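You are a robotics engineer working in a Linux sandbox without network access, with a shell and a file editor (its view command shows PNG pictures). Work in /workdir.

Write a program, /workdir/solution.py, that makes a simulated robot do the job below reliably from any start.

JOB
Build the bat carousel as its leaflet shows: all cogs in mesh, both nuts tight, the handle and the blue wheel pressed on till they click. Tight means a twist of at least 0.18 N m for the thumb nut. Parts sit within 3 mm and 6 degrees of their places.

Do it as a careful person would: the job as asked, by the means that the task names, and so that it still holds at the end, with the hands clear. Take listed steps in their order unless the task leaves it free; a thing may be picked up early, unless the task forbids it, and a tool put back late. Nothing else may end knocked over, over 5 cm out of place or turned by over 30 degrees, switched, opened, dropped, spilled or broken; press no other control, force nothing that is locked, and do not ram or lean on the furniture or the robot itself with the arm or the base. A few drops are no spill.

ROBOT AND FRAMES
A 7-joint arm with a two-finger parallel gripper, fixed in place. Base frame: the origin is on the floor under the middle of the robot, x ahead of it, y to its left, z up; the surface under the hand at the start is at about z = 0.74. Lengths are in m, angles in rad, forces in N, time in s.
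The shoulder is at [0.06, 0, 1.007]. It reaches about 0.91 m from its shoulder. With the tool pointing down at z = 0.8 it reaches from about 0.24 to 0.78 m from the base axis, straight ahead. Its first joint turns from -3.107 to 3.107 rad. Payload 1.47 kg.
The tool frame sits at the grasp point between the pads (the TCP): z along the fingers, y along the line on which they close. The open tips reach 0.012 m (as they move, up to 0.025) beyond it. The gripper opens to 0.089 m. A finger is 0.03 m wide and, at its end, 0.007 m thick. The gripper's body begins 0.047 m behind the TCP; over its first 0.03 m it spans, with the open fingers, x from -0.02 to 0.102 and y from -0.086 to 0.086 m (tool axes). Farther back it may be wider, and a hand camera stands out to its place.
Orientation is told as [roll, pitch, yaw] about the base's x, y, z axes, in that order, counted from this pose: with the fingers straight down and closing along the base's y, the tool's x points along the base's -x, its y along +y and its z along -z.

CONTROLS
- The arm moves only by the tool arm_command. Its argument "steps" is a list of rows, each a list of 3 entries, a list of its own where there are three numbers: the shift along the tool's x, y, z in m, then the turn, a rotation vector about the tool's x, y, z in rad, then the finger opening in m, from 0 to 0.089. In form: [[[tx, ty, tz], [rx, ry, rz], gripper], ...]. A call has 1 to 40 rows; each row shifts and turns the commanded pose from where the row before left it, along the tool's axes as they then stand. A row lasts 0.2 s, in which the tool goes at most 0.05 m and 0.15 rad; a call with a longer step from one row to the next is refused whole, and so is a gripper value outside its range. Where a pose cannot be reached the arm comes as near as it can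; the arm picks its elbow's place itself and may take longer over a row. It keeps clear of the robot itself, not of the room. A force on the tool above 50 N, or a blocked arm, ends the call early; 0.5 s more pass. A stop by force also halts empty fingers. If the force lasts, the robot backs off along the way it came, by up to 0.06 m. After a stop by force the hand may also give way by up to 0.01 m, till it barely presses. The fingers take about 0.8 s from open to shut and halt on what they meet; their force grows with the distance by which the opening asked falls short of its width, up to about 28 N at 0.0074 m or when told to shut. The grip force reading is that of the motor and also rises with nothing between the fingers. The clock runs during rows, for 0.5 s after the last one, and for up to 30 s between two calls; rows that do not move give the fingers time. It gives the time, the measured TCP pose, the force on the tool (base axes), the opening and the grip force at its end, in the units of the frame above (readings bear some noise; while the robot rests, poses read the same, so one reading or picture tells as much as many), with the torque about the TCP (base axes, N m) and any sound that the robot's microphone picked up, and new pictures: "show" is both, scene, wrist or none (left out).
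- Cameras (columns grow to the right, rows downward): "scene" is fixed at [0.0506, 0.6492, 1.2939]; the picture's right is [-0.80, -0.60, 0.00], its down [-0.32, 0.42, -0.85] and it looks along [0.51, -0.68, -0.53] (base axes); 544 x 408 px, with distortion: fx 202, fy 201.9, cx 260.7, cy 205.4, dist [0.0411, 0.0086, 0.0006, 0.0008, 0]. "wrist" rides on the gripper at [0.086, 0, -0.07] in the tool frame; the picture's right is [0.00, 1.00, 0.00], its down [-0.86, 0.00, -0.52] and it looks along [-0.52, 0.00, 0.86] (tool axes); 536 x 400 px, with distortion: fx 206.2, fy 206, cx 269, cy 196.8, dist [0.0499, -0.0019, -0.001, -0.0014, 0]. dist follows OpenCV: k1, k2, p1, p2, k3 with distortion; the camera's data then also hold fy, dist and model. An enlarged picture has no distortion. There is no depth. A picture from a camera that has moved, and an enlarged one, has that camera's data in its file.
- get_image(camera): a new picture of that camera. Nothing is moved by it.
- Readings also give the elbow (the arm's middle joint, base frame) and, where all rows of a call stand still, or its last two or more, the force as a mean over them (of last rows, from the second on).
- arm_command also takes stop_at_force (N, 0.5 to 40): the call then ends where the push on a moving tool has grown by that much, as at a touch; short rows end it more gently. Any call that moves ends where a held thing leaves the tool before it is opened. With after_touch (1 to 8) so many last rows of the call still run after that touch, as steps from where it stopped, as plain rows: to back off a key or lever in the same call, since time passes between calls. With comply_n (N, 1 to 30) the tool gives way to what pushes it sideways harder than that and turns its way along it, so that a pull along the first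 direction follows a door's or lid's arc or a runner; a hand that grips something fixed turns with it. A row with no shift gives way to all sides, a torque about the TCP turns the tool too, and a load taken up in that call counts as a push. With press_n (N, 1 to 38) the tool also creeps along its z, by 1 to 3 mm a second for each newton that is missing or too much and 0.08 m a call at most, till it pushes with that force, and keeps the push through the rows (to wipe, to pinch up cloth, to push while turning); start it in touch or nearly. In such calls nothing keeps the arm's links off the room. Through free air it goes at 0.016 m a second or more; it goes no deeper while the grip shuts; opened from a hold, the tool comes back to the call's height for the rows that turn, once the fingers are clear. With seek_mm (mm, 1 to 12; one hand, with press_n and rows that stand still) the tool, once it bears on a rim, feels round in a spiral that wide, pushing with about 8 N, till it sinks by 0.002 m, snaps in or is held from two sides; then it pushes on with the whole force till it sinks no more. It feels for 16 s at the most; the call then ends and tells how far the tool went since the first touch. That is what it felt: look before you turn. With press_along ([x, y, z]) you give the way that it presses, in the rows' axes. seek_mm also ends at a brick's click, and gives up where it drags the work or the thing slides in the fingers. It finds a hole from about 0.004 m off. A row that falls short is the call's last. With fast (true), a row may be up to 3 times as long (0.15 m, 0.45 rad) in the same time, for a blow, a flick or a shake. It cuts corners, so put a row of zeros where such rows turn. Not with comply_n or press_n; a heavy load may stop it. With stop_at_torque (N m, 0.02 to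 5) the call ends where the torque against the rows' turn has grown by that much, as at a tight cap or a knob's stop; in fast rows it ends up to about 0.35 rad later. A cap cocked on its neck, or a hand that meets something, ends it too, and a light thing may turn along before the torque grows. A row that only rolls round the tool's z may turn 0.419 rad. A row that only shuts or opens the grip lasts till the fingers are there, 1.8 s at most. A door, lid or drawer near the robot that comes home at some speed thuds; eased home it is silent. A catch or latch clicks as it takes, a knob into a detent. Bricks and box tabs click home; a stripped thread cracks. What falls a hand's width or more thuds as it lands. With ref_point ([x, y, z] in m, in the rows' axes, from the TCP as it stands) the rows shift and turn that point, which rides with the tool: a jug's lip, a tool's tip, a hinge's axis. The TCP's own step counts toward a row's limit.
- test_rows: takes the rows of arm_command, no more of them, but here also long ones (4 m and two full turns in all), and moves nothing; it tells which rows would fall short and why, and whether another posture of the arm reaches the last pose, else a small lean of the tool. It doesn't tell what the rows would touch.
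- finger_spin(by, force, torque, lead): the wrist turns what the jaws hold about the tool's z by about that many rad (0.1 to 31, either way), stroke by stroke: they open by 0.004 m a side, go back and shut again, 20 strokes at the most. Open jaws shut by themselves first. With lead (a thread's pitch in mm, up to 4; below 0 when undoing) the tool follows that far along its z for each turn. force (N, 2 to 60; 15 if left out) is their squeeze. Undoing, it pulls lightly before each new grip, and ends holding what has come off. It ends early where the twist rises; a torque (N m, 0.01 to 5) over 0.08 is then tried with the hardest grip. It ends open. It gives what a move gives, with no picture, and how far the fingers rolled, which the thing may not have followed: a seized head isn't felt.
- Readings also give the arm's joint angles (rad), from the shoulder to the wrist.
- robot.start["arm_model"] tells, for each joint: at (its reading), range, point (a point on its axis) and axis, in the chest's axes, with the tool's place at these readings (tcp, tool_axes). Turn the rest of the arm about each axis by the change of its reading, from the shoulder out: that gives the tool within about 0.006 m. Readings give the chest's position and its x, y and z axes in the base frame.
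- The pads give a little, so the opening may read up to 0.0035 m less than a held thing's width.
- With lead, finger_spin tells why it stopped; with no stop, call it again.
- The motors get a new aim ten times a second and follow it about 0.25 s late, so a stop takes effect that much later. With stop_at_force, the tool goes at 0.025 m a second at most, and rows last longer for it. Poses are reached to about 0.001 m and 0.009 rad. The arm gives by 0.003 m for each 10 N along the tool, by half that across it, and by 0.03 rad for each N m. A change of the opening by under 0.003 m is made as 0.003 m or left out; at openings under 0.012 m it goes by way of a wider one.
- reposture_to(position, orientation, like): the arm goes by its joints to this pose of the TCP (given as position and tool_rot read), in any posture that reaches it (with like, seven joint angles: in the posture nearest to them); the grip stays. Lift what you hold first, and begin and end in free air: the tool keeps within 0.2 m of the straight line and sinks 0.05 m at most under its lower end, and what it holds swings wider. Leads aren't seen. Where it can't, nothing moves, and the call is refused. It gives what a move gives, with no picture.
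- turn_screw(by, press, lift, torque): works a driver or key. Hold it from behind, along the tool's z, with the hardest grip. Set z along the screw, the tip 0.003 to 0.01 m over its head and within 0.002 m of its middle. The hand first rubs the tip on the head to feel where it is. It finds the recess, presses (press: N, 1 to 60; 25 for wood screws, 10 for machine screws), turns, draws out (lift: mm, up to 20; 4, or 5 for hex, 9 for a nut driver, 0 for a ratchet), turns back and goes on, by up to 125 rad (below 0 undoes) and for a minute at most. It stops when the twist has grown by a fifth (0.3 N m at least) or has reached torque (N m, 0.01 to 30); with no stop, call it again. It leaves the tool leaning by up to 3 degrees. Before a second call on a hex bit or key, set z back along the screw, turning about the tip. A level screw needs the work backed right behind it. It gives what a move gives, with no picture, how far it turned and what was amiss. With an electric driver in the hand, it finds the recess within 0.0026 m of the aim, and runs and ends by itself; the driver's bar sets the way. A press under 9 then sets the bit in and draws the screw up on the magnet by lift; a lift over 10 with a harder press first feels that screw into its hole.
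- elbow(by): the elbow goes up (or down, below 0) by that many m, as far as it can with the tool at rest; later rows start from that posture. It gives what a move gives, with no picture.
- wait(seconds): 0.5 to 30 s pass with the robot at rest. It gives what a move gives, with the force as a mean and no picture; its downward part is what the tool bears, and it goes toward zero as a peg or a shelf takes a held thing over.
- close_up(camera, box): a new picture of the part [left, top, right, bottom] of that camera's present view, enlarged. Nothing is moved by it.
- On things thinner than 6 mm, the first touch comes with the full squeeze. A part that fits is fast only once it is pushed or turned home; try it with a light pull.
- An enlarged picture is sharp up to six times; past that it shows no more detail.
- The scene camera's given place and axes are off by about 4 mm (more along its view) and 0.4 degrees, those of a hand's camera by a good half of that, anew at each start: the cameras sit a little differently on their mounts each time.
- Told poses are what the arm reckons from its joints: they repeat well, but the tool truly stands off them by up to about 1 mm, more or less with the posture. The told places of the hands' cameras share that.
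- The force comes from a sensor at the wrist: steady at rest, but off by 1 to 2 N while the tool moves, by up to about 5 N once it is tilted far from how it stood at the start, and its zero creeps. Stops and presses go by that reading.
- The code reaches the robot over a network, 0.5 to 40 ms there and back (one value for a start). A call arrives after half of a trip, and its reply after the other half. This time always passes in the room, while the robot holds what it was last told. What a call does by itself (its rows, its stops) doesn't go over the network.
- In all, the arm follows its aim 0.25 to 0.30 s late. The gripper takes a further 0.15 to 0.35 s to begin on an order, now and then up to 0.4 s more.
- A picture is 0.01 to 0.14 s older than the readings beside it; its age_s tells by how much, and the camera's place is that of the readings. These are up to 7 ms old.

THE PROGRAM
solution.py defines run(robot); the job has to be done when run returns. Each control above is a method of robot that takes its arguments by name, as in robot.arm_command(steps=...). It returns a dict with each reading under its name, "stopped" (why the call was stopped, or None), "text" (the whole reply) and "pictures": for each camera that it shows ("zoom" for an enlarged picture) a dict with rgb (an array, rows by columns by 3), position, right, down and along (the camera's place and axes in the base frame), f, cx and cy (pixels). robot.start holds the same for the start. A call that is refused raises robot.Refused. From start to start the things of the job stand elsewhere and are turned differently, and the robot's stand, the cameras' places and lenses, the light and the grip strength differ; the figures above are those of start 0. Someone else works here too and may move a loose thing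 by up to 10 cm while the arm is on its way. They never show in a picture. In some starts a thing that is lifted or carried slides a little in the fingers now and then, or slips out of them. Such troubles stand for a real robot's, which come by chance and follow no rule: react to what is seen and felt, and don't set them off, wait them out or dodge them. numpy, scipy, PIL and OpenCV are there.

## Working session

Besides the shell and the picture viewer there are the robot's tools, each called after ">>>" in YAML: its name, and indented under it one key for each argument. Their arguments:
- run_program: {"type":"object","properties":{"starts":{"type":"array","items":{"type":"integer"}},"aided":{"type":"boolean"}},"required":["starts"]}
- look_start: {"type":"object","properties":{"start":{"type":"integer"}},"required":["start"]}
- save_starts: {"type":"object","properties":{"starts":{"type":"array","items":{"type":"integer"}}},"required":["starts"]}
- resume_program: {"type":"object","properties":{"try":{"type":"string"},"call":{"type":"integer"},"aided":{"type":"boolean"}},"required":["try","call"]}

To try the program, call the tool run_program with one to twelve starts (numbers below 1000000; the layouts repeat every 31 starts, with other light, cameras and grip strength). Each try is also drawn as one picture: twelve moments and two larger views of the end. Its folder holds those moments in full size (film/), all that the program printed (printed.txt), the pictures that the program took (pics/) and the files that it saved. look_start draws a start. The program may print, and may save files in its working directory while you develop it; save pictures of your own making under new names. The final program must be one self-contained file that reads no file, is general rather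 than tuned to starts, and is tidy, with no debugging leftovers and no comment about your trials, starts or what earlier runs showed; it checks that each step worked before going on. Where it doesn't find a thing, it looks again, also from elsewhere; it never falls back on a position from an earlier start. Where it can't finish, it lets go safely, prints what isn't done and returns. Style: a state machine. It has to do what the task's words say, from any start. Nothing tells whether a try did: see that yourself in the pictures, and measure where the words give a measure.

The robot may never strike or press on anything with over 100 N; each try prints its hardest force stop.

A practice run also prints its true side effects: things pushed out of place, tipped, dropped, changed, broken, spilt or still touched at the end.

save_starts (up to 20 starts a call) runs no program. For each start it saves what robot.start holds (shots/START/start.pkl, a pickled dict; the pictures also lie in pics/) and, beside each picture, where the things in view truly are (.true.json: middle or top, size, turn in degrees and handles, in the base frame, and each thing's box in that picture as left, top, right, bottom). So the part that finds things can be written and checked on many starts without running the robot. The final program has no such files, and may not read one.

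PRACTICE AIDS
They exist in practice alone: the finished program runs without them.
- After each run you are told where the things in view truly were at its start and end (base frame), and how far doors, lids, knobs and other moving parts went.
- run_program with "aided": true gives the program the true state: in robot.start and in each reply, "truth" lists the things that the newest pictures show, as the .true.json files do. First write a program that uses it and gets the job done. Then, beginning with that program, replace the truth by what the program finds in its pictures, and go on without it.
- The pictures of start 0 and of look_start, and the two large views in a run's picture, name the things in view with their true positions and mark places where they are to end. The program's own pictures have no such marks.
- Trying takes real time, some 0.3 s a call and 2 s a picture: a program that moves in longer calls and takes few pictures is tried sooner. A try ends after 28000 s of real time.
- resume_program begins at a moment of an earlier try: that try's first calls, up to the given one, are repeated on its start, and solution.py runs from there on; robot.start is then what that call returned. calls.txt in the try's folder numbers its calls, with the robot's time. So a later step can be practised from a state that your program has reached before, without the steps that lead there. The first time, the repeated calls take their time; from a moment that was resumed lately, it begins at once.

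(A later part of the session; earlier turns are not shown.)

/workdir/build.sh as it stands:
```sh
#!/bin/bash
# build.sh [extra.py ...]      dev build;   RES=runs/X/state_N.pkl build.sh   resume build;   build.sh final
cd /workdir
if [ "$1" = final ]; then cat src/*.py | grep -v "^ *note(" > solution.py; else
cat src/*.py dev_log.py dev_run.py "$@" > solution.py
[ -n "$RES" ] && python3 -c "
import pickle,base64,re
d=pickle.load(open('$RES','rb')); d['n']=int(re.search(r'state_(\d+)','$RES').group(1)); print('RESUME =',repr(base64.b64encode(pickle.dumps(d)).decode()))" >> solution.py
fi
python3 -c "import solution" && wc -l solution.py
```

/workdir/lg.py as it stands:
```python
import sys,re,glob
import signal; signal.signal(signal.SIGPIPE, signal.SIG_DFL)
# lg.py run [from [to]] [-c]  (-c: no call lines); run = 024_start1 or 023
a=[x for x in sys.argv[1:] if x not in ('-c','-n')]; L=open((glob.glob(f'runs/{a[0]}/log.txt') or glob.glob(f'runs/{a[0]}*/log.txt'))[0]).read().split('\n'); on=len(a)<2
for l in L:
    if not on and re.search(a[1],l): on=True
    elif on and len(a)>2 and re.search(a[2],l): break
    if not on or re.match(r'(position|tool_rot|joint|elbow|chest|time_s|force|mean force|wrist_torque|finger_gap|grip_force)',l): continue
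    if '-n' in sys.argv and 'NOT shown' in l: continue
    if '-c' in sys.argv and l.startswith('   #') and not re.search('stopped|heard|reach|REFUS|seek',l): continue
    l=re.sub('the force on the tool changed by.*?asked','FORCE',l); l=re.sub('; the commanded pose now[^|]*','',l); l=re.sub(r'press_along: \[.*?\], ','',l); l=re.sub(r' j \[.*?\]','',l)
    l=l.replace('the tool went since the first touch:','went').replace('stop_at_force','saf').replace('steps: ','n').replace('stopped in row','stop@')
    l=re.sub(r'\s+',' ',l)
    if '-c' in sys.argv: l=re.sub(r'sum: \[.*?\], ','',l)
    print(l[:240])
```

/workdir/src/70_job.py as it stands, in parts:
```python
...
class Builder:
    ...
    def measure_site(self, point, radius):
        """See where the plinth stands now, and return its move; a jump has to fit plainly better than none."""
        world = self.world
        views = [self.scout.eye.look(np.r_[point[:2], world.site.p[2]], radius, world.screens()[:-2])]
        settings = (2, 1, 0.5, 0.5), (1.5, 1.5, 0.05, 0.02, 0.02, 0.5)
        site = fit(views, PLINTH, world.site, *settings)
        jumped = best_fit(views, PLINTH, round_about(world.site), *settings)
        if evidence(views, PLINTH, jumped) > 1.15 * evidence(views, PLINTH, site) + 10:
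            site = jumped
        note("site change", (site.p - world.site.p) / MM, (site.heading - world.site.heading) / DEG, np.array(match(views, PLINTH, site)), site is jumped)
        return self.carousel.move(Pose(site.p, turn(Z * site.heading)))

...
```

>>> run_program:
  starts: [222,203,206,210]
  aided: true

```text
start 222: the program ran to its end; ended at 1213 s after 453 calls; force stops 1, the hardest at 50 N; side effects: none; picture: runs/038_start222/film.png
truly, at the start (base frame, m): orange cog middle [0.671, 0.285, 0.779], turned -29.0 degrees; white cog middle [0.559, 0.139, 0.76], turned -46.0 degrees; green cog middle [0.478, 0.344, 0.751], turned 156.0 degrees; purple cog middle [0.66, 0.17, 0.779], turned 34.0 degrees; spacer pillar middle [0.754, 0.217, 0.761], turned 146.0 degrees; spacer pillar middle [0.761, -0.063, 0.761], turned 19.0 degrees; bridge bar middle [0.668, -0.03, 0.763], turned -90.0 degrees; flying bat middle [0.693, -0.19, 0.772], turned -90.0 degrees; flying bat middle [0.693, -0.256, 0.772], turned -90.0 degrees; flying bat middle [0.693, -0.322, 0.772], turned -90.0 degrees; thumb nut middle [0.424, -0.023, 0.747], turned 10.0 degrees; thumb nut middle [0.417, -0.115, 0.747], turned 124.0 degrees; winding handle middle [0.612, -0.196, 0.757], turned -91.0 degrees; bat wheel middle [0.624, -0.282, 0.768], turned -90.0 degrees; tea towel middle [0.548, -0.503, 0.76], its own corners [[0.542, -0.635, 0.741], [0.608, -0.521, 0.742], [0.491, -0.398, 0.741], [0.521, -0.587, 0.759]], 23% lying open; carousel plinth middle [0.543, -0.03, 0.782], turned -90.0 degrees
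truly, at the end (base frame, m): orange cog middle [0.543, 0.028, 0.802], turned -90.0 degrees; white cog middle [0.543, -0.011, 0.783], turned -42.0 degrees; green cog middle [0.543, -0.048, 0.783], turned 48.0 degrees; purple cog middle [0.543, -0.087, 0.802], turned 1.0 degrees; spacer pillar middle [0.543, 0.075, 0.783], turned 79.0 degrees; bridge bar middle [0.544, -0.03, 0.8], turned -90.0 degrees; flying bat middle [0.544, -0.109, 0.871], turned 2.0 degrees; flying bat middle [0.562, -0.076, 0.871], turned -58.0 degrees; flying bat middle [0.525, -0.077, 0.871], turned 63.0 degrees; thumb nut middle [0.543, -0.135, 0.811], turned -8.0 degrees; thumb nut middle [0.543, 0.075, 0.811], turned 134.0 degrees; winding handle middle [0.533, 0.028, 0.837], turned 0.0 degrees; bat wheel middle [0.543, -0.087, 0.841], turned -178.0 degrees; carousel plinth middle [0.543, -0.03, 0.782], turned -90.0 degrees; bat carousel board middle [0.618, -0.029, 0.75], turned -90.0 degrees; bat carousel leaflet middle [0.898, 0.01, 0.873], turned -90.0 degrees
The carousel is built.
parts 14 cpu 138

start 203: the program ran to its end; ended at 1228 s after 466 calls; force stops 0; side effects: none; picture: runs/038_start203/film.png
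truly, at the start (base frame, m): orange cog middle [0.78, 0.277, 0.777], turned -28.0 degrees; white cog middle [0.424, 0.015, 0.751], turned 121.0 degrees; green cog middle [0.537, 0.288, 0.76], turned 100.0 degrees; purple cog middle [0.707, 0.134, 0.779], turned 91.0 degrees; spacer pillar middle [0.69, 0.25, 0.761], turned 31.0 degrees; spacer pillar middle [0.658, 0.183, 0.761], turned -95.0 degrees; bridge bar middle [0.668, -0.03, 0.763], turned -90.0 degrees; flying bat middle [0.693, -0.19, 0.772], turned -90.0 degrees; flying bat middle [0.693, -0.256, 0.772], turned -90.0 degrees; flying bat middle [0.693, -0.322, 0.772], turned -90.0 degrees; thumb nut middle [0.405, -0.075, 0.747], turned 13.0 degrees; thumb nut middle [0.473, -0.276, 0.756], turned -29.0 degrees; winding handle middle [0.731, 0.083, 0.757], turned -89.0 degrees; bat wheel middle [0.624, -0.308, 0.768], turned 75.0 degrees; carousel plinth middle [0.543, -0.03, 0.782], turned -90.0 degrees; bat carousel board middle [0.618, -0.03, 0.75], turned -90.0 degrees
truly, at the end (base frame, m): orange cog middle [0.543, 0.028, 0.802], turned 1.0 degrees; white cog middle [0.543, -0.011, 0.783], turned 143.0 degrees; green cog middle [0.543, -0.048, 0.783], turned 65.0 degrees; purple cog middle [0.543, -0.087, 0.802], turned 74.0 degrees; spacer pillar middle [0.543, 0.075, 0.783], turned 74.0 degrees; spacer pillar middle [0.543, -0.135, 0.783], turned -159.0 degrees; bridge bar middle [0.543, -0.029, 0.8], turned -90.0 degrees; flying bat middle [0.548, -0.108, 0.871], turned 13.0 degrees; flying bat middle [0.559, -0.072, 0.871], turned -47.0 degrees; flying bat middle [0.523, -0.081, 0.871], turned 74.0 degrees; thumb nut middle [0.543, -0.135, 0.811], turned -8.0 degrees; thumb nut middle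 [0.543, 0.075, 0.811], turned 23.0 degrees; winding handle middle [0.543, 0.038, 0.837], turned -89.0 degrees; bat wheel middle [0.543, -0.087, 0.841], turned 73.0 degrees; carousel plinth middle [0.543, -0.03, 0.782], turned -90.0 degrees; bat carousel board middle [0.618, -0.03, 0.75], turned -90.0 degrees
put_on: stopped in row 5: the held thing left the tool; the commanded pose is now the measured one
The carousel is built.
parts 14 cpu 139

start 206: the program ran to its end; ended at 1337 s after 500 calls; force stops 0; side effects: none; picture: runs/038_start206/film.png
truly, at the start (base frame, m): orange cog middle [0.642, 0.304, 0.779], turned -94.0 degrees; white cog middle [0.477, 0.277, 0.76], turned -131.0 degrees; green cog middle [0.474, 0.357, 0.758], turned -30.0 degrees; purple cog middle [0.608, 0.21, 0.779], turned -21.0 degrees; spacer pillar middle [0.699, 0.302, 0.761], turned 77.0 degrees; spacer pillar middle [0.736, -0.127, 0.761], turned -105.0 degrees; bridge bar middle [0.668, 0.02, 0.763], turned -90.0 degrees; flying bat middle [0.693, -0.14, 0.772], turned -90.0 degrees; flying bat middle [0.693, -0.206, 0.772], turned -90.0 degrees; flying bat middle [0.693, -0.272, 0.772], turned -90.0 degrees; thumb nut middle [0.384, -0.087, 0.747], turned 7.0 degrees; thumb nut middle [0.41, -0.011, 0.747], turned -3.0 degrees; winding handle middle [0.708, 0.026, 0.757], turned -53.0 degrees; bat wheel middle [0.598, -0.26, 0.768], turned -90.0 degrees; carousel plinth middle [0.543, 0.02, 0.782], turned -90.0 degrees; bat carousel board middle [0.618, 0.02, 0.75], turned -90.0 degrees
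truly, at the end (base frame, m): orange cog middle [0.543, 0.077, 0.802], turned -91.0 degrees; white cog middle [0.543, 0.038, 0.783], turned -180.0 degrees; green cog middle [0.544, 0.002, 0.783], turned -61.0 degrees; purple cog middle [0.543, -0.038, 0.802], turned -81.0 degrees; spacer pillar middle [0.543, -0.085, 0.783], turned 31.0 degrees; bridge bar middle [0.543, 0.02, 0.8], turned -90.0 degrees; flying bat middle [0.546, -0.059, 0.871], turned 8.0 degrees; flying bat middle [0.559, -0.024, 0.871], turned -51.0 degrees; flying bat middle [0.523, -0.03, 0.871], turned 69.0 degrees; thumb nut middle [0.543, -0.085, 0.811], turned 8.0 degrees; thumb nut middle [0.543, 0.125, 0.811], turned 20.0 degrees; winding handle middle [0.533, 0.077, 0.837], turned -1.0 degrees; bat wheel middle [0.543, -0.038, 0.841], turned -171.0 degrees; carousel plinth middle [0.543, 0.02, 0.782], turned -90.0 degrees; bat carousel board middle [0.618, 0.02, 0.75], turned -90.0 degrees; bat carousel leaflet middle [0.897, 0.004, 0.873], turned -91.0 degrees
put_on: stopped in row 4: the held thing left the tool; the commanded pose is now the measured one
pick: the nut didn't come up
pick: the nut has slipped out
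The carousel is built.
parts 14 cpu 150

start 210: the program ran to its end; ended at 1481 s after 546 calls; force stops 0; side effects: none; picture: runs/038_start210/film.png
truly, at the start (base frame, m): orange cog middle [0.632, 0.312, 0.777], turned -14.0 degrees; white cog middle [0.387, -0.041, 0.751], turned 47.0 degrees; green cog middle [0.515, 0.295, 0.76], turned 125.0 degrees; purple cog middle [0.721, 0.186, 0.779], turned -66.0 degrees; spacer pillar middle [0.787, 0.25, 0.748], turned 90.0 degrees; spacer pillar middle [0.753, -0.112, 0.761], turned 170.0 degrees; bridge bar middle [0.668, -0.03, 0.763], turned -90.0 degrees; flying bat middle [0.693, -0.19, 0.772], turned -90.0 degrees; flying bat middle [0.693, -0.256, 0.772], turned -90.0 degrees; flying bat middle [0.693, -0.322, 0.772], turned -90.0 degrees; thumb nut middle [0.439, 0.08, 0.747], turned 52.0 degrees; thumb nut middle [0.429, -0.199, 0.747], turned 73.0 degrees; winding handle middle [0.721, -0.033, 0.757], turned -22.0 degrees; bat wheel middle [0.791, -0.336, 0.759], turned 164.0 degrees
truly, at the end (base frame, m): orange cog middle [0.54, 0.026, 0.802], turned -1.0 degrees; white cog middle [0.54, -0.014, 0.783], turned 73.0 degrees; green cog middle [0.54, -0.05, 0.783], turned 11.0 degrees; purple cog middle [0.541, -0.089, 0.802], turned -69.0 degrees; bridge bar middle [0.541, -0.032, 0.8], turned -89.0 degrees; flying bat middle [0.544, -0.068, 0.871], turned -10.0 degrees; flying bat middle [0.521, -0.097, 0.871], turned -70.0 degrees; flying bat middle [0.557, -0.103, 0.871], turned 50.0 degrees; thumb nut middle [0.541, -0.137, 0.811], turned 13.0 degrees; thumb nut middle [0.539, 0.073, 0.811], turned 109.0 degrees; winding handle middle [0.54, 0.036,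 0.837], turned -90.0 degrees; bat wheel middle [0.541, -0.089, 0.841], turned 110.0 degrees; carousel plinth middle [0.54, -0.032, 0.782], turned -89.0 degrees; bat carousel board middle [0.614, -0.031, 0.75], turned -89.0 degrees; bat carousel leaflet middle [0.893, -0.018, 0.873], turned -91.0 degrees
pick: the fingers met something on their way to the spacer
pick: the fingers met something on their way to the spacer
pick: the fingers met something on their way to the spacer
pick: the fingers met something on their way to the spacer
set_down: no free way for the arm
The carousel is built.
parts 14 cpu 152
```

```bash
cd /workdir; grep -n -i -B8 -A8 "above 50\|50 N\|force on the tool is\|too high\|backed off" runs/038_start222/log.txt | cut -c1-330 | head -70; echo ----; for r in runs/038_*; do echo $r; grep -A1 "^== check" $r/log.txt | grep "site change" | awk '{printf "%s | ", $0}' | sed 's/site change//g; s/  */ /g' | cut -c1-1100; echo; done
```

```text
238-   #223 arm {steps: 8, sum: [-0.3, 126.1, -48.8], g: 9.9} -> [0.5433, -0.0291, 0.8788] F [0.0, 1.0, -0.5] gap 0.022 j [-0.5  0.9  1.4] 
239-grip kept [-0.02  0.11  0.03] [ 0.17 -0.12 -0.02]
240-  shown bridge [0.7 0.3 89.7] tilt 0.1 head -180.0 0.72/343 pic 224 true [-1, 0, 1] tilt 2 yaw -180
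241-site change [-0.1  0.  -0. ] 0.13 [  0.74 254.5 ] False
242-   #226 arm {steps: 6, sum: [-1.0, 0.3, 20.4], g: 9.9} -> [0.5429, -0.0284, 0.8581] F [-0.1, 0.9, -0.4] gap 0.022 j [-0.5  0.8  1.4] 
243-   #227 arm {steps: 1, sum: [-0.1, -0.0, 5.3], g: 9.9} -> [0.5428, -0.0281, 0.8526] F [0.3, 0.8, -0.3] gap 0.022 j [-0.5  0.8  1.4] 
244-   #228 arm {steps: 35, stop_at_force: 4, sum: [-0.7, -0.2, 41.7], g: 9.9} -> [0.5427, -0.0287, 0.8397] F [0.0, 0.9, -0.4] gap 0.022 j [-0.5  0.8  1.4] stopped in row 14: the force on the tool changed by as much as was asked; the commanded pose now lies on the row's line, as far along as the tool got
245-   left 25.5
246:   #229 arm {steps: 2, press_n: 8, press_along: [-0.0107, -0.0038, 0.9999], seek_mm: 3, sum: [0.0, 0.0, 0.0], g: 9.9} -> [0.5438, -0.0293, 0.8133] F [-0.3, 1.2, 1.7] gap 0.022 j [-0.4  0.7  1.4] the tool went since the first touch: [-0.0006, -0.0009, -0.0251] | stops so far: 1, the hardest at 50 N | stopped in row 2: the for
247:   #230 arm {steps: 3, stop_at_force: 4, sum: [0.0, -0.0, 2.1], g: 9.9} -> [0.5438, -0.0294, 0.8132] F [0.0, 1.1, 0.6] gap 0.022 j [-0.4  0.7  1.4] stops so far: 1, the hardest at 50 N | stopped in row 3: the force on the tool changed by as much as was asked; the commanded pose now lies on the row's line, as far along as the
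248-   left -1.0
249:   #231 arm {steps: 2, sum: [0.0, 0.0, 0.0], g: 28.0} -> [0.5438, -0.0294, 0.8132] F [0.0, 0.9, 0.0] gap 0.0276 j [-0.4  0.7  1.4] stops so far: 1, the hardest at 50 N
250:   #232 arm {steps: 8, sum: [0.0, 0.0, -45.0], g: 28.0} -> [0.544, -0.0293, 0.8582] F [-0.1, 1.0, -0.2] gap 0.0276 j [-0.5  0.8  1.4] stops so far: 1, the hardest at 50 N
251-== check bridge (after call 232)
252-site change [ 0.4  -1.1  -0.01] -0.05 [  0.68 246.99] False
253-  shown bridge [-0.7 0.3 23.9] tilt 0.3 head 179.9 0.76/413 pic 234 true [0, -1, 2] tilt 0 yaw -180
254-== choose (call 234) nut direct=True w27 open41 cost 0.61 lean 0->0 tip [0.  0.  0.1] cpu 2.4
255-== pick nut (after call 234)
256:   #235 arm {steps: 16, sum: [-73.2, 81.6, 48.3], g: 40.9} -> [0.4247, -0.0228, 0.8105] F [-0.5, 0.4, 0.1] gap 0.0408 j [-0.4  0.6  0.1] stops so far: 1, the hardest at 50 N
257-  shown nut [-7.2 -118.6 -30.3] tilt 0.3 head 99.6 0.91/137 pic 236 true [-1, -1, 0] tilt 0 yaw 0
258:   #237 arm {steps: 5, sum: [-0.3, -0.1, 15.6], g: 40.9} -> [0.4243, -0.0232, 0.795] F [-0.1, 0.6, 0.2] gap 0.0408 j [-0.4  0.5  0. ] stops so far: 1, the hardest at 50 N
259:   #238 arm {steps: 13, stop_at_force: 5, sum: [0.0, -0.2, 30.0], g: 40.9} -> [0.4237, -0.0232, 0.7648] F [-0.3, 0.6, 0.3] gap 0.0408 j [-0.4  0.4 -0.1] stops so far: 1, the hardest at 50 N
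260:   #239 arm {steps: 2, sum: [0.0, 0.0, 0.0], g: 14.9} -> [0.4238, -0.0234, 0.7653] F [0.2, -0.1, 1.8] gap 0.0268 j [-0.4  0.4 -0. ] stops so far: 1, the hardest at 50 N
261:   #240 arm {steps: 4, stop_at_force: 12, sum: [-0.1, -0.0, -15.0], g: 14.9} -> [0.4238, -0.0227, 0.7799] F [-0.3, 0.6, -0.3] gap 0.0268 j [-0.4  0.5 -0. ] stops so far: 1, the hardest at 50 N
262:   #241 arm {steps: 6, sum: [-0.2, -0.0, -35.0], g: 14.9} -> [0.4239, -0.0232, 0.815] F [0.2, 0.6, -0.3] gap 0.0268 j [-0.4  0.6  0.1] stops so far: 1, the hardest at 50 N
263-grip kept [0.51 0.13 0.04] [-0.3   1.09 -1.22]
264-  shown nut [-6.7 -118.2 19.5] tilt 0.8 head 100.7 0.73/123 pic 242 true [-2, 0, 0] tilt 0 yaw 0
265-== put_on nut (after call 242)
266:   #243 arm {steps: 13, sum: [136.4, 90.0, -55.4], g: 14.9} -> [0.5425, -0.1345, 0.8683] F [-0.1, 0.8, -0.3] gap 0.0268 j [-0.5  0.9 -0.1] stops so far: 1, the hardest at 50 N
267-grip kept [0.02 0.03 0.03] [-0.09  0.36 -0.27]
268-  shown nut [104.9 0.2 73.1] tilt 0.2 head 90.4 0.70/122 pic 244 true [-1, 0, 0] tilt 1 yaw -0
269-site change [ 1.23 -0.89  0.02] 0.08 [  0.58 493.96] False
270:   #246 arm {steps: 6, sum: [2.0, 0.7, 19.9], g: 14.9} -> [0.5438, -0.1358, 0.8482] F [0.1, 0.5, -0.3] gap 0.0268 j [-0.5  0.8 -0.1] stops so far: 1, the hardest at 50 N
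271:   #247 arm {steps: 1, sum: [0.1, -0.1, 5.4], g: 14.9} -> [0.5441, -0.1349, 0.8433] F [0.0, 0.6, -0.4] gap 0.0268 j [-0.5  0.9 -0.1] stops so far: 1, the hardest at 50 N
272:   #248 arm {steps: 10, stop_at_force: 4, sum: [0.2, 0.1, 10.0], g: 14.9} -> [0.5442, -0.1354, 0.8366] F [0.2, 0.3, -0.7] gap 0.0256 j [-0.5  0.8 -0.2] stops so far: 1, the hardest at 50 N | stopped in row 7: the force on the tool changed by as much as was asked; the commanded pose now lies on the row's line, as far along as
273-   left 0.74
274:   #249 arm {steps: 2, sum: [0.0, 0.0, 0.0], g: 32.9} -> [0.5442, -0.1354, 0.8366] F [0.1, 0.6, -0.1] gap 0.0328 j [-0.5  0.8 -0.2] stops so far: 1, the hardest at 50 N
275:   #250 arm {steps: 8, sum: [0.0, 0.0, -45.0], g: 32.9} -> [0.5446, -0.1361, 0.8822] F [0.1, 0.7, -0.1] gap 0.0328 j [-0.5  0.9 -0.1] stops so far: 1, the hardest at 50 N
276-== check nut (after call 250)
277-site change [-0.2   0.4   0.02] -0.01 [  0.58 454.09] False
278-  shown nut [104.7 -0.7 41.8] tilt 0.5 head 95.6 0.88/141 pic 252 true [-1, 0, -1] tilt 0 yaw 0
279-== tighten nut (after call 252)
280:   #253 arm {steps: 4, sum: [-1.1, -0.4, -3.4], g: 39.0} -> [0.5435, -0.135, 0.8855] F [-0.1, 1.0, -0.2] gap 0.0388 j [-0.5  0.9 -0.2] stops so far: 1, the hardest at 50 N
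281:   #254 arm {steps: 5, sum: [0.4, 0.2, 15.1], g: 39.0} -> [0.544, -0.1355, 0.8698] F [0.1, 0.9, 0.2] gap 0.0388 j [-0.5  0.9 -0.2] stops so far: 1, the hardest at 50 N
282:   #255 arm {steps: 12, stop_at_force: 5, sum: [0.1, 0.0, 29.7], g: 39.0} -> [0.5446, -0.1355, 0.84] F [0.1, 0.9, 0.1] gap 0.0388 j [-0.5  0.8 -0.3] stops so far: 1, the hardest at 50 N
283:   #256 finger_spin {by: 31, lead: 1.25, torque: 0.26, force: 20} -> [0.5427, -0.134, 0.8368] F [-0.3, 0.9, -0.1] gap 0.04 j [-0.9  0.9  3.1] stops so far: 1, the hardest at 50 N | fingers rolled: 19.199 | strokes: 7
284:   #257 finger_spin {by: 31, lead: 1.25, torque: 0.26, force: 20} -> [0.5425, -0.1347, 0.8345] F [0.0, 1.0, -0.1] gap 0.0392 j [-0.9  0.9  3.1] stops so far: 1, the hardest at 50 N | fingers rolled: 15.708 | strokes: 6
285:   #258 finger_spin {by: 19.1868, lead: 1.25, torque: 0.26, force: 20} -> [0.5429, -0.1345, 0.8345] F [-0.4, 1.0, -0.2] gap 0.0392 j [-0.7  0.8  2.4] stops so far: 1, the hardest at 50 N | fingers rolled: 2.566 | strokes: 3 | stopped: the twist at the wrist rose to the torque asked for
286:   #259 arm {steps: 8, sum: [0.0, 0.0, -45.0], g: 39.2} -> [0.5432, -0.1352, 0.8791] F [-0.4, 0.9, -0.2] gap 0.0392 j [-0.8  0.9  2.4] stops so far: 1, the hardest at 50 N
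287-site change [-2.14 -0.19  0.01] -0.24 [  0.68 429.9 ] False
288-  shown nut [104.0 0.2 33.8] tilt 0.6 head 111.3 0.90/131 pic 261 true [0, -1, 0] tilt 0 yaw -29
289-== choose (call 261) nut direct=True w27 open41 cost 0.63 lean 0->0 tip [0.  0.  0.1] cpu 0.0
290-== pick nut (after call 261)
291:   #262 arm {steps: 26, sum: [-10.0, 90.9, 69.5], g: 40.9} -> [0.4167, -0.115, 0.8099] F [-0.1, 0.3, 0.2] gap 0.0392 j [-0.7  0.6 -0.1] stops so far: 1, the hardest at 50 N
292:   #263 elbow {by: 0.1} -> [0.4168, -0.115, 0.81] F [-0.2, 0.3, 0.3] gap 0.0392 j [-0.7  0.6 -0.1] out of reach, approached as far as the arm can: row 1 | stops so far: 1, the hardest at 50 N
293-  shown nut [84.9 -124.8 -30.2] tilt 0.3 head 93.7 0.89/138 pic 264 true [-1, 0, 0] tilt 0 yaw 121
294:   #265 arm {steps: 5, sum: [0.4, -0.0, 14.8], g: 40.9} -> [0.4167, -0.1153, 0.795] F [0.1, 0.9, 0.0] gap 0.0392 j [-0.7  0.5 -0.1] stops so far: 1, the hardest at 50 N
295:   #266 arm {steps: 12, stop_at_force: 5, sum: [0.3, -0.2, 29.9], g: 40.9} -> [0.417, -0.115, 0.7651] F [-0.1, 0.8, 0.2] gap 0.0392 j [-0.6  0.4 -0.3] stops so far: 1, the hardest at 50 N
296:   #267 arm {steps: 2, sum: [0.0, 0.0, 0.0], g: 14.9} -> [0.4171, -0.1149, 0.7653] F [0.0, 1.1, 0.7] gap 0.0281 j [-0.6  0.4 -0.3] stops so far: 1, the hardest at 50 N
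297:   #268 arm {steps: 4, stop_at_force: 12, sum: [-0.1, -0.0, -15.0], g: 14.9} -> [0.4163, -0.1153, 0.7799] F [0.0, 0.7, -0.6] gap 0.0281 j [-0.6  0.5 -0.2] stops so far: 1, the hardest at 50 N
298:   #269 arm {steps: 6, sum: [-0.2, -0.0, -35.0], g: 14.9} -> [0.417, -0.1148, 0.8149] F [0.1, 0.5, -0.3] gap 0.0281 j [-0.7  0.6 -0.1] stops so far: 1, the hardest at 50 N
299-grip kept [0.34 0.22 0.06] [0.2  1.37 0.23]
300-  shown nut [85.1 -123.8 19.5] tilt 1.1 head 93.5 0.86/124 pic 270 true [-1, 0, 0] tilt 0 yaw 121
301-== put_on nut (after call 270)
302:   #271 arm {steps: 15, sum: [127.8, -191.1, -55.4], g: 14.9} -> [0.5417, 0.0747, 0.8687] F [0.0, 0.8, -0.1] gap 0.0281 j [-0.5  0.9 -0.2] stops so far: 1, the hardest at 50 N
303-grip kept [-0.06  0.01  0.08] [-0.07 -0.49  0.05]
304-  shown nut [-105.1 -0.7 73.2] tilt 0.7 head 120.0 0.85/124 pic 272 true [-1, -1, -1] tilt 1 yaw 120
305-site change [1.56 0.21 0.02] -0.21 [  0.56 497.26] False
306:   #274 arm {steps: 6, sum: [2.6, 0.4, 20.2], g: 14.9} -> [0.5444, 0.0746, 0.8487] F [-0.2, 0.6, -0.1] gap 0.0281 j [-0.4  0.8 -0.2] stops so far: 1, the hardest at 50 N
307:   #275 arm {steps: 1, sum: [-0.1, -0.2, 5.6], g: 14.9} -> [0.5433, 0.0741, 0.8425] F [-0.4, 0.4, -0.2] gap 0.0281 j [-0.4  0.8 -0.2] stops so far: 1, the hardest at 50 N
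----
runs/038_start203
 [-0.07 -0.38 0.02] -0.04 [ 0.61 577.42] False | [-0.02 0.14 -0. ] -0.03 [5.300e-01 8.339e+02] False | [ 0.07 0.16 -0. ] -0.01 [5.4000e-01 7.4719e+02] False | [-0.08 -0.2 -0. ] 0.03 [5.4000e-01 5.8795e+02] False | [-0.18 -0.02 0. ] 0.08 [5.0000e-01 5.2645e+02] False | [-0.59 0.03 0.02] 0.1 [ 0.59 489.93] False | [ 0.13 -1.82 -0.02] 0.02 [ 0.65 251.56] False | [ 0.27 -0.41 -0. ] 0.03 [ 0.52 456.73] False | [-0.74 0.58 -0.01] 0.21 [ 0.55 456.73] False | [ 0.47 -0.13 0. ] 0.09 [ 0.57 316.38] False | [-0.17 0.01 0.01] 0.04 [ 0.53 462.82] False | [-0.04 0.24 0.01] -0.02 [ 0.53 386.12] False | [ 0.22 -0.13 0.01] -0.03 [ 0.62 513.19] False | [ 0.03 -0. 0.01] 0.0 [ 0.57 250.01] False | 

runs/038_start206
 [0.09 0.02 0. ] -0.03 [4.9000e-01 8.7762e+02] False | [ 0.33 -0.01 -0.02] 0.01 [4.8000e-01 7.2314e+02] False | [ 0.27 0.08 -0.01] -0.01 [5.1000e-01 7.0328e+02] False | [-0.11 -0.36 -0.01] 0.08 [4.7000e-01 5.8343e+02] False | [0.15 0.12 0.01] -0.16 [4.600e-01 4.899e+02] False | [-0.1 -0.28 0.01] 0.1 [ 0.57 490.27] False | [-0.23 -0.77 -0.02] 0.08 [ 0.43 262.79] False | [ 0.17 -0.29 -0. ] -0.06 [ 0.51 445.56] False | [-0.37 -0.62 -0. ] 0.07 [ 0.49 451.97] False | [ 0.17 0.52 -0.03] 0.05 [4.7000e-01 4.7934e+02] False | [-0.21 0.24 0.01] 0.04 [ 0.63 430.2 ] False | [0.08 0.12 0.01] 0.01 [ 0.53 386.53] False | [-0.11 0.24 0.01] 0.0 [ 0.55 504.08] False | [0.03 0.09 0.01] -0.01 [ 0.58 234.96] False | 

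runs/038_start210
 [ 0.08 0.21 -0.06] -0.01 [6.1000e-01 8.5552e+02] False | [-0.03 0.07 -0.02] 0.0 [5.3000e-01 8.3266e+02] False | [-0.52 -0.15 0.01] 0.01 [ 0.72 344.19] False | [-0.15 -0.07 -0. ] 0.01 [5.6000e-01 5.8079e+02] False | [0.72 0.48 0.01] -0.14 [4.8000e-01 5.1316e+02] False | [0.18 0.42 0.02] -0.08 [ 0.62 490.68] False | [ 0.13 -0.76 0.01] -0.06 [ 0.72 259.45] False | [-0.31 -0.73 0.02] -0.02 [ 0.61 447.45] False | [-3.09 -1.47 0.02] 0.29 [ 0.55 394.81] True | [ 0.57 0.03 -0. ] -0.1 [ 0.56 311.87] False | [0.01 0.17 0.01] 0.04 [ 0.65 352.75] False | [-0.37 -0.08 0.02] 0.01 [ 0.57 497.86] False | [-0.03 0.12 0. ] 0.03 [ 0.67 457.22] False | [-0.09 -0.4 0.01] 0.08 [ 0.64 275.8 ] False | 

runs/038_start222
 [-0.11 -0.08 -0.01] 0.19 [5.7000e-01 6.0253e+02] False | [ 0.28 0.06 -0.04] 0.03 [5.5000e-01 8.4055e+02] False | [ 0.04 0.19 -0.01] -0.01 [ 0.71 459.73] False | [0.76 0.16 0.02] 0.19 [5.0000e-01 5.9686e+02] False | [ 0.31 -0.4 -0.01] -0.1 [ 0.62 479.09] False | [-0.24 -0.04 0.01] -0.01 [ 0.64 486.96] False | [ 0.4 -1.1 -0.01] -0.05 [ 0.68 246.99] False | [-0.2 0.4 0.02] -0.01 [ 0.58 454.09] False | [-0.24 -0.52 0.02] 0.17 [ 0.59 453.45] False | [ 0.03 1.46 -0.02] -0.16 [ 0.45 428.48] True | [0.05 0.02 0.01] -0.0 [ 0.67 396.02] False | [-0.06 -0.02 0.01] -0.04 [ 0.59 389.3 ] False | [ 0.17 0.08 -0.01] -0.01 [ 0.66 477.01] False | [0. 0.38 0. ] 0.02 [ 0.72 246.28] False | 
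```

```bash
cd /workdir && python3 lg.py 038_start210 'choose.*spacer' 'choose.*bridge' -c -n | cut -c1-230 | head -120
```

```text
== choose (call 179) spacer direct=True w18 open32 cost 0.16 lean 0->0 tip [0. 0. 0.9] cpu 2.3
== pick spacer (after call 179)
 shown spacer [81.6 210.5 -21.4] tilt 0.2 head 92.9 0.85/112 pic 181 true [0, 1, 0] tilt 0 yaw 167
grip kept [-0.13 0.28 0.03] [-0.22 -0.09 1.43]
 shown spacer [81.7 211.4 28.6] tilt 0.2 head 91.5 0.77/96 pic 187 true [0, 1, 1] tilt 0 yaw 169
== put_on spacer (after call 187)
grip kept [-0.04 0.03 0.02] [-0.1 -0.03 1.66]
 shown spacer [105.1 0.1 72.7] tilt 0.0 head 118.4 0.81/96 pic 189 true [-1, 1, 1] tilt 0 yaw 171
site change [0.66 0.15 0.02] 0.26 [ 0.56 549.21] False
 #193 arm {n40, saf: 4, g: 5.9} -> [0.5433, -0.1349, 0.8404] F [-0.7, -0.6, 0.4] gap 0.0179 stop@ 6: FORCE
 left 44.26
 #194 arm {n2, press_n: 8, seek_mm: 3, g: 5.9} -> [0.5422, -0.1343, 0.8292] F [-0.3, -0.8, 1.4] gap 0.0179 went [-0.0013, 0.0005, -0.0113] | stop@ 2: it sank and bears again, or is held from two sides; the commanded pose is now th
 #195 arm {n30, saf: 4, g: 5.9} -> [0.5422, -0.1343, 0.8292] F [-0.7, -0.4, 0.9] gap 0.0179 stop@ 3: FORCE
 left 33.07
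 #196 arm {n2, press_n: 8, seek_mm: 3, g: 5.9} -> [0.5429, -0.1343, 0.7963] F [-0.8, -0.6, 1.2] gap 0.0179 went [0.0004, 0.0001, -0.033] | stop@ 2: it sank and bears again, or is held from two sides; the commanded pose is now the 
 #197 arm {n4, saf: 4, g: 5.9} -> [0.5429, -0.1343, 0.7963] F [-0.7, -0.4, 0.8] gap 0.0179 stop@ 3: FORCE
 left 0.17
== check spacer (after call 199)
site change [0.72 0.48 0.01] -0.14 [4.8000e-01 5.1316e+02] False
 shown spacer [105.0 -1.2 0.3] tilt 0.5 head 121.4 0.79/89 pic 201 true [0, 1, 0] tilt 0 yaw 169
== choose (call 201) spacer direct=False w18 open32 cost 5.48 lean 60->30 tip [-5.73 0. 12.58] cpu 0.6
== pick spacer (after call 201)
 shown spacer [-278.9 230.6 -21.8] tilt 89.9 head 89.9 0.79/113 pic 203 true [0, 1, 0] tilt 90 yaw 90
 #205 arm {n13, saf: 5, g: 31.9} -> [0.7613, 0.2488, 0.77] F [1.7, -0.1, 1.0] gap 0.0319 stop@ 11: FORCE
TROUBLE the fingers met something on their way to the spacer
== recover spacer (after call 206)
site change [-2.07 -0.58 0. ] 0.03 [6.6000e-01 6.8556e+02] False
== find spacer (after call 210)
 shown spacer [-279.7 232.7 -22.6] tilt 90.0 head 90.1 0.70/221 pic 217 true [0, 1, 0] tilt 90 yaw 90
== choose (call 217) spacer direct=False w18 open32 cost 7.16 lean 60->30 tip [-5.13 0. 13.61] cpu 0.6
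== pick spacer (after call 217)
 shown spacer [-279.2 232.6 -21.9] tilt 89.9 head 89.9 0.79/113 pic 220 true [0, 1, 0] tilt 90 yaw 90
 #222 arm {n13, saf: 5, g: 31.9} -> [0.7567, 0.2491, 0.7721] F [1.6, -0.4, 0.8] gap 0.0319 stop@ 9: FORCE
TROUBLE the fingers met something on their way to the spacer
== recover spacer (after call 223)
site change [ 0.14 -0.13 0. ] -0.03 [6.5000e-01 6.9787e+02] False
== find spacer (after call 227)
 #232 elbow {by: 0.1} -> [0.7642, 0.2111, 0.9226] F [-0.8, -0.2, 0.2] gap 0.0885 out of reach, approached as far as the arm can: row 1
 shown spacer [-280.2 257.1 -22.8] tilt 90.0 head 90.2 0.71/221 pic 235 true [0, 1, 1] tilt 90 yaw 90
== choose (call 235) spacer direct=False w18 open32 cost 9.48 lean 60->30 tip [ 5.73 -0. 12.42] cpu 0.7
== pick spacer (after call 235)
 shown spacer [-279.7 257.4 -21.8] tilt 90.1 head 89.9 0.79/113 pic 238 true [0, 1, 0] tilt 90 yaw 90
 #240 arm {n13, saf: 5, g: 31.9} -> [0.7589, 0.2489, 0.7707] F [1.0, -0.5, 1.4] gap 0.0311 stop@ 10: FORCE
TROUBLE the fingers met something on their way to the spacer
== recover spacer (after call 241)
site change [-0.38 -0.41 -0.01] 0.12 [6.500e-01 6.969e+02] False
== find spacer (after call 245)
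 shown spacer [-279.7 258.3 -22.1] tilt 90.0 head 90.0 0.71/221 pic 252 true [0, 1, 0] tilt 90 yaw 90
== choose (call 252) spacer direct=False w18 open32 cost 11.16 lean 60->30 tip [ 5.13 -0. 11.39] cpu 0.8
== pick spacer (after call 252)
 shown spacer [-279.3 258.2 -21.8] tilt 90.1 head 89.8 0.80/113 pic 255 true [0, 2, 0] tilt 90 yaw 90
 #257 arm {n13, saf: 5, g: 31.9} -> [0.7605, 0.2489, 0.7692] F [0.0, -0.2, 0.4] gap 0.0319 stop@ 10: FORCE
TROUBLE the fingers met something on their way to the spacer
== recover spacer (after call 258)
site change [-0.14 0.3 -0. ] -0.02 [6.6000e-01 6.9575e+02] False
== find spacer (after call 262)
 shown spacer [-279.6 233.4 -22.3] tilt 90.0 head 89.7 0.68/221 pic 269 true [0, 1, 0] tilt 90 yaw 90
== choose (call 269) spacer direct=False w18 open32 cost 13.16 lean 60->30 tip [-5.13 0. 13.61] cpu 0.8
== pick spacer (after call 269)
 shown spacer [-279.1 233.3 -21.9] tilt 89.9 head 89.8 0.79/113 pic 271 true [0, 2, 0] tilt 90 yaw 90
grip kept [0.34 0.08 0.03] [ 0.25 0.09 -0.8 ]
 shown spacer [-279.6 233.3 29.0] tilt 89.8 head 89.9 0.83/62 pic 277 true [-1, 1, 0] tilt 90 yaw 90
== set_down spacer (after call 277)
TROUBLE no free way for the arm
== recover spacer (after call 277)
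 #280 arm {n40, saf: 2, g: 5.9} -> [0.5891, 0.2498, 0.7754] F [-0.2, 0.0, 0.3] gap 0.0165 stop@ 29: FORCE
 left 14.41
site change [-0.05 -0.01 -0. ] 0.01 [6.5000e-01 6.9855e+02] False
== find spacer (after call 285)
 shown spacer [-279.7 56.4 -12.9] tilt 90.0 head 90.3 0.71/218 pic 292 true [0, 1, 0] tilt 90 yaw 90
== choose (call 292) spacer direct=False w18 open24 cost 8.67 lean 61->30 tip [-9.14 2.45 16.11] cpu 0.8
== pick spacer (after call 292)
 #294 elbow {by: 0.1} -> [0.5524, 0.2609, 0.8007] F [0.1, 0.0, 0.1] gap 0.0235 out of reach, approached as far as the arm can: row 1
 shown spacer [-279.5 56.6 -12.9] tilt 89.8 head 90.3 0.80/112 pic 295 true [0, 1, 0] tilt 90 yaw 90
grip kept [ 0.01 0.22 -0.01] [ 0.28 -0.46 -1.25]
 shown spacer [-279.3 56.4 37.3] tilt 90.5 head 90.1 0.69/99 pic 301 true [0, 1, 1] tilt 90 yaw 90
== set_down spacer (after call 301)
 #303 arm {n25, saf: 2, g: 5.9} -> [0.5203, 0.2495, 0.7801] F [0.2, 0.3, 0.6] gap 0.0176 stop@ 20: FORCE
 left 4.58
 shown spacer [-259.8 -9.9 3.2] tilt 179.4 head -159.9 0.73/113 pic 306 true [0, 1, 0] tilt 180 yaw 107
== choose (call 306) spacer direct=True w18 open32 cost 0.16 lean 1->0 tip [ 0. 0. 24.1] cpu 0.1
== pick spacer (after call 306)
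 shown spacer [-260.0 -9.9 3.2] tilt 179.6 head -169.1 0.80/112 pic 308 true [0, 1, 0] tilt 180 yaw 116
grip kept [0.19 0.32 0.02] [ 0.34 -0.06 -2.82]
 shown spacer [-260.4 -9.8 53.0] tilt 179.9 head 91.4 0.81/96 pic 314 true [0, 2, 0] tilt 180 yaw -145
== put_on spacer (after call 314)
grip kept [-0.01 0. 0.01] [-0.06 0.02 1.91]
 shown spacer [-105.2 0.1 98.9] tilt 179.8 head 148.5 0.80/95 pic 316 true [0, 1, 0] tilt 180 yaw -175
site change [0.4 0.84 0.01] 0.11 [ 0.58 474.99] False
 #320 arm {n40, saf: 4, g: 5.9} -> [0.5411, 0.0762, 0.8416] F [-0.4, -0.1, 0.9] gap 0.0176 stop@ 5: FORCE
 left 44.89
 #321 arm {n2, press_n: 8, seek_mm: 3, g: 5.9} -> [0.5412, 0.075, 0.7964] F [-0.5, 0.0, 0.6] gap 0.0176 went [-0.0004, -0.0015, -0.0451] | stop@ 2: it sank and bears again, or is held from two sides; the commanded pose is now the 
 #322 arm {n4, saf: 4, g: 5.9} -> [0.5414, 0.075, 0.7964] F [-0.3, -0.1, 0.5] gap 0.0176 stop@ 3: FORCE
 left -0.31
== check spacer (after call 324)
site change [0.18 0.42 0.02] -0.08 [ 0.62 490.68] False
 shown spacer [-104.4 0.1 25.6] tilt 179.6 head 36.4 0.71/98 pic 326 true [0, 0, 0] tilt 180 yaw -60
```

```bash
cd /workdir && sed -n 246p runs/038_start222/log.txt; echo; for f in runs/*/log.txt; do h=$(grep -o "hardest at [0-9]* N" $f | sort -u | tr '\n' ' '); [ -n "$h" ] && echo "$f $h :: $(grep -m1 'hardest at' $f | cut -c1-130)"; done; ls runs/*/log.txt | wc -l; echo; echo "seeks that sank >15 mm:"; cat runs/03*/log.txt | grep "seek_mm" | grep -cE "touch: \[[^]]*, -0\.0(1[5-9]|[2-9])"; cat runs/03*/log.txt | grep "seek_mm" | sed 's/.*stopped in row [0-9]*: //; s/; the commanded.*//' | cut -c1-110 | sort | uniq -c | sort -rn | head
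```

```text
   #229 arm {steps: 2, press_n: 8, press_along: [-0.0107, -0.0038, 0.9999], seek_mm: 3, sum: [0.0, 0.0, 0.0], g: 9.9} -> [0.5438, -0.0293, 0.8133] F [-0.3, 1.2, 1.7] gap 0.022 j [-0.4  0.7  1.4] the tool went since the first touch: [-0.0006, -0.0009, -0.0251] | stops so far: 1, the hardest at 50 N | stopped in row 2: the force on the tool passed its limit at 50 N (the readings are from after the stop); the commanded pose is now the measured one

runs/024_start6/log.txt hardest at 68 N  ::    #576 arm {steps: 2, sum: [0.0, 0.0, 0.0], g: 0.0} -> [0.3939, 0.3448, 0.77] F [-1.5, -1.8, 3.7] gap 0.0 j [0.2 0.6 0.3] stops s
runs/038_start222/log.txt hardest at 50 N  ::    #229 arm {steps: 2, press_n: 8, press_along: [-0.0107, -0.0038, 0.9999], seek_mm: 3, sum: [0.0, 0.0, 0.0], g: 9.9} -> [0.5438, 
78

seeks that sank >15 mm:
83
    164 it sank and bears again, or is held from two sides
      1 the force on the tool passed its limit at 50 N (the readings are from after the stop)
      1    #999 arm {steps: 2, press_n: 8, press_along: [-0.0171, 0.087, 0.9961], seek_mm: 3, sum: [0.0, 0.0, 0.0], g:
      1    #993 arm {steps: 2, press_n: 8, press_along: [-0.0226, 0.0405, 0.9989], seek_mm: 3, sum: [0.0, 0.0, 0.0], g
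      1    #993 arm {steps: 2, press_n: 8, press_along: [-0.0158, -0.0155, 0.9998], seek_mm: 3, sum: [0.0, 0.0, 0.0], 
      1    #992 arm {steps: 2, press_n: 8, press_along: [-0.0335, -0.0904, 0.9953], seek_mm: 3, sum: [0.0, 0.0, 0.0], 
      1    #991 arm {steps: 2, press_n: 8, press_along: [-0.0138, -0.0126, 0.9998], seek_mm: 3, sum: [0.0, 0.0, 0.0], 
      1    #990 arm {steps: 2, press_n: 8, press_along: [-0.01, 0.0762, 0.997], seek_mm: 3, sum: [0.0, 0.0, 0.0], g: 9
      1    #989 arm {steps: 2, press_n: 8, press_along: [-0.0208, -0.0135, 0.9997], seek_mm: 3, sum: [0.0, 0.0, 0.0], 
      1    #984 arm {steps: 2, press_n: 8, press_along: [-0.0186, 0.023, 0.9996], seek_mm: 3, sum: [0.0, 0.0, 0.0], g:
```

```bash
cd /workdir && ./build.sh final && cp solution.py final_v2.py && rm -rf src_v2 && cp -r src src_v2 && diff final_v1.py final_v2.py; awk 'length>120' solution.py | wc -l
```

```text
2156 solution.py
1535a1536
> PLAY = 4.5                              # how far a part may seem off its seat, as the plinth or the wheel shifts
1565c1566,1567
<         """The plinth has play in its guides, and takes all its parts along."""
---
>         """The plinth has play in its guides, and takes all its parts along. Returns that move."""
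>         move, self.world.site = site @ self.world.site.inverse(), site
1567,1568c1569,1570
<             part.pose = site @ self.world.site.inverse() @ part.pose
<         self.world.site = site
---
>             part.pose = move @ part.pose
>         return move
1611c1613
<         most_tilt, most_off = 13 if rest else 6, 4.5 if thing.kind == "bat" else 3
---
>         most_tilt = 13 if rest else 6
1615c1617
<             if pose.tilt < most_tilt * DEG and math.hypot(x, y) < most_off and -3 < z < rest + 2.5 and not is_turned:
---
>             if pose.tilt < most_tilt * DEG and math.hypot(x, y) < PLAY and -3 < z < rest + 2.5 and not is_turned:
1933c1935,1936
<         """See whether the part has stayed on its seat."""
---
>         """See whether the part has stayed on its seat; feeling for it may have dragged the plinth."""
>         self.measure_site(self.plan.place.p, 0.09)
1957a1961
>         seat = self.measure_site(seat.p, 0.09) @ seat
2110c2114
<         """See where the plinth stands now; it is taken to have jumped only where that fits plainly better."""
---
>         """See where the plinth stands now, and return its move; a jump has to fit plainly better than none."""
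2118c2122
<         self.carousel.move(Pose(site.p, turn(Z * site.heading)))
---
>         return self.carousel.move(Pose(site.p, turn(Z * site.heading)))
0
```

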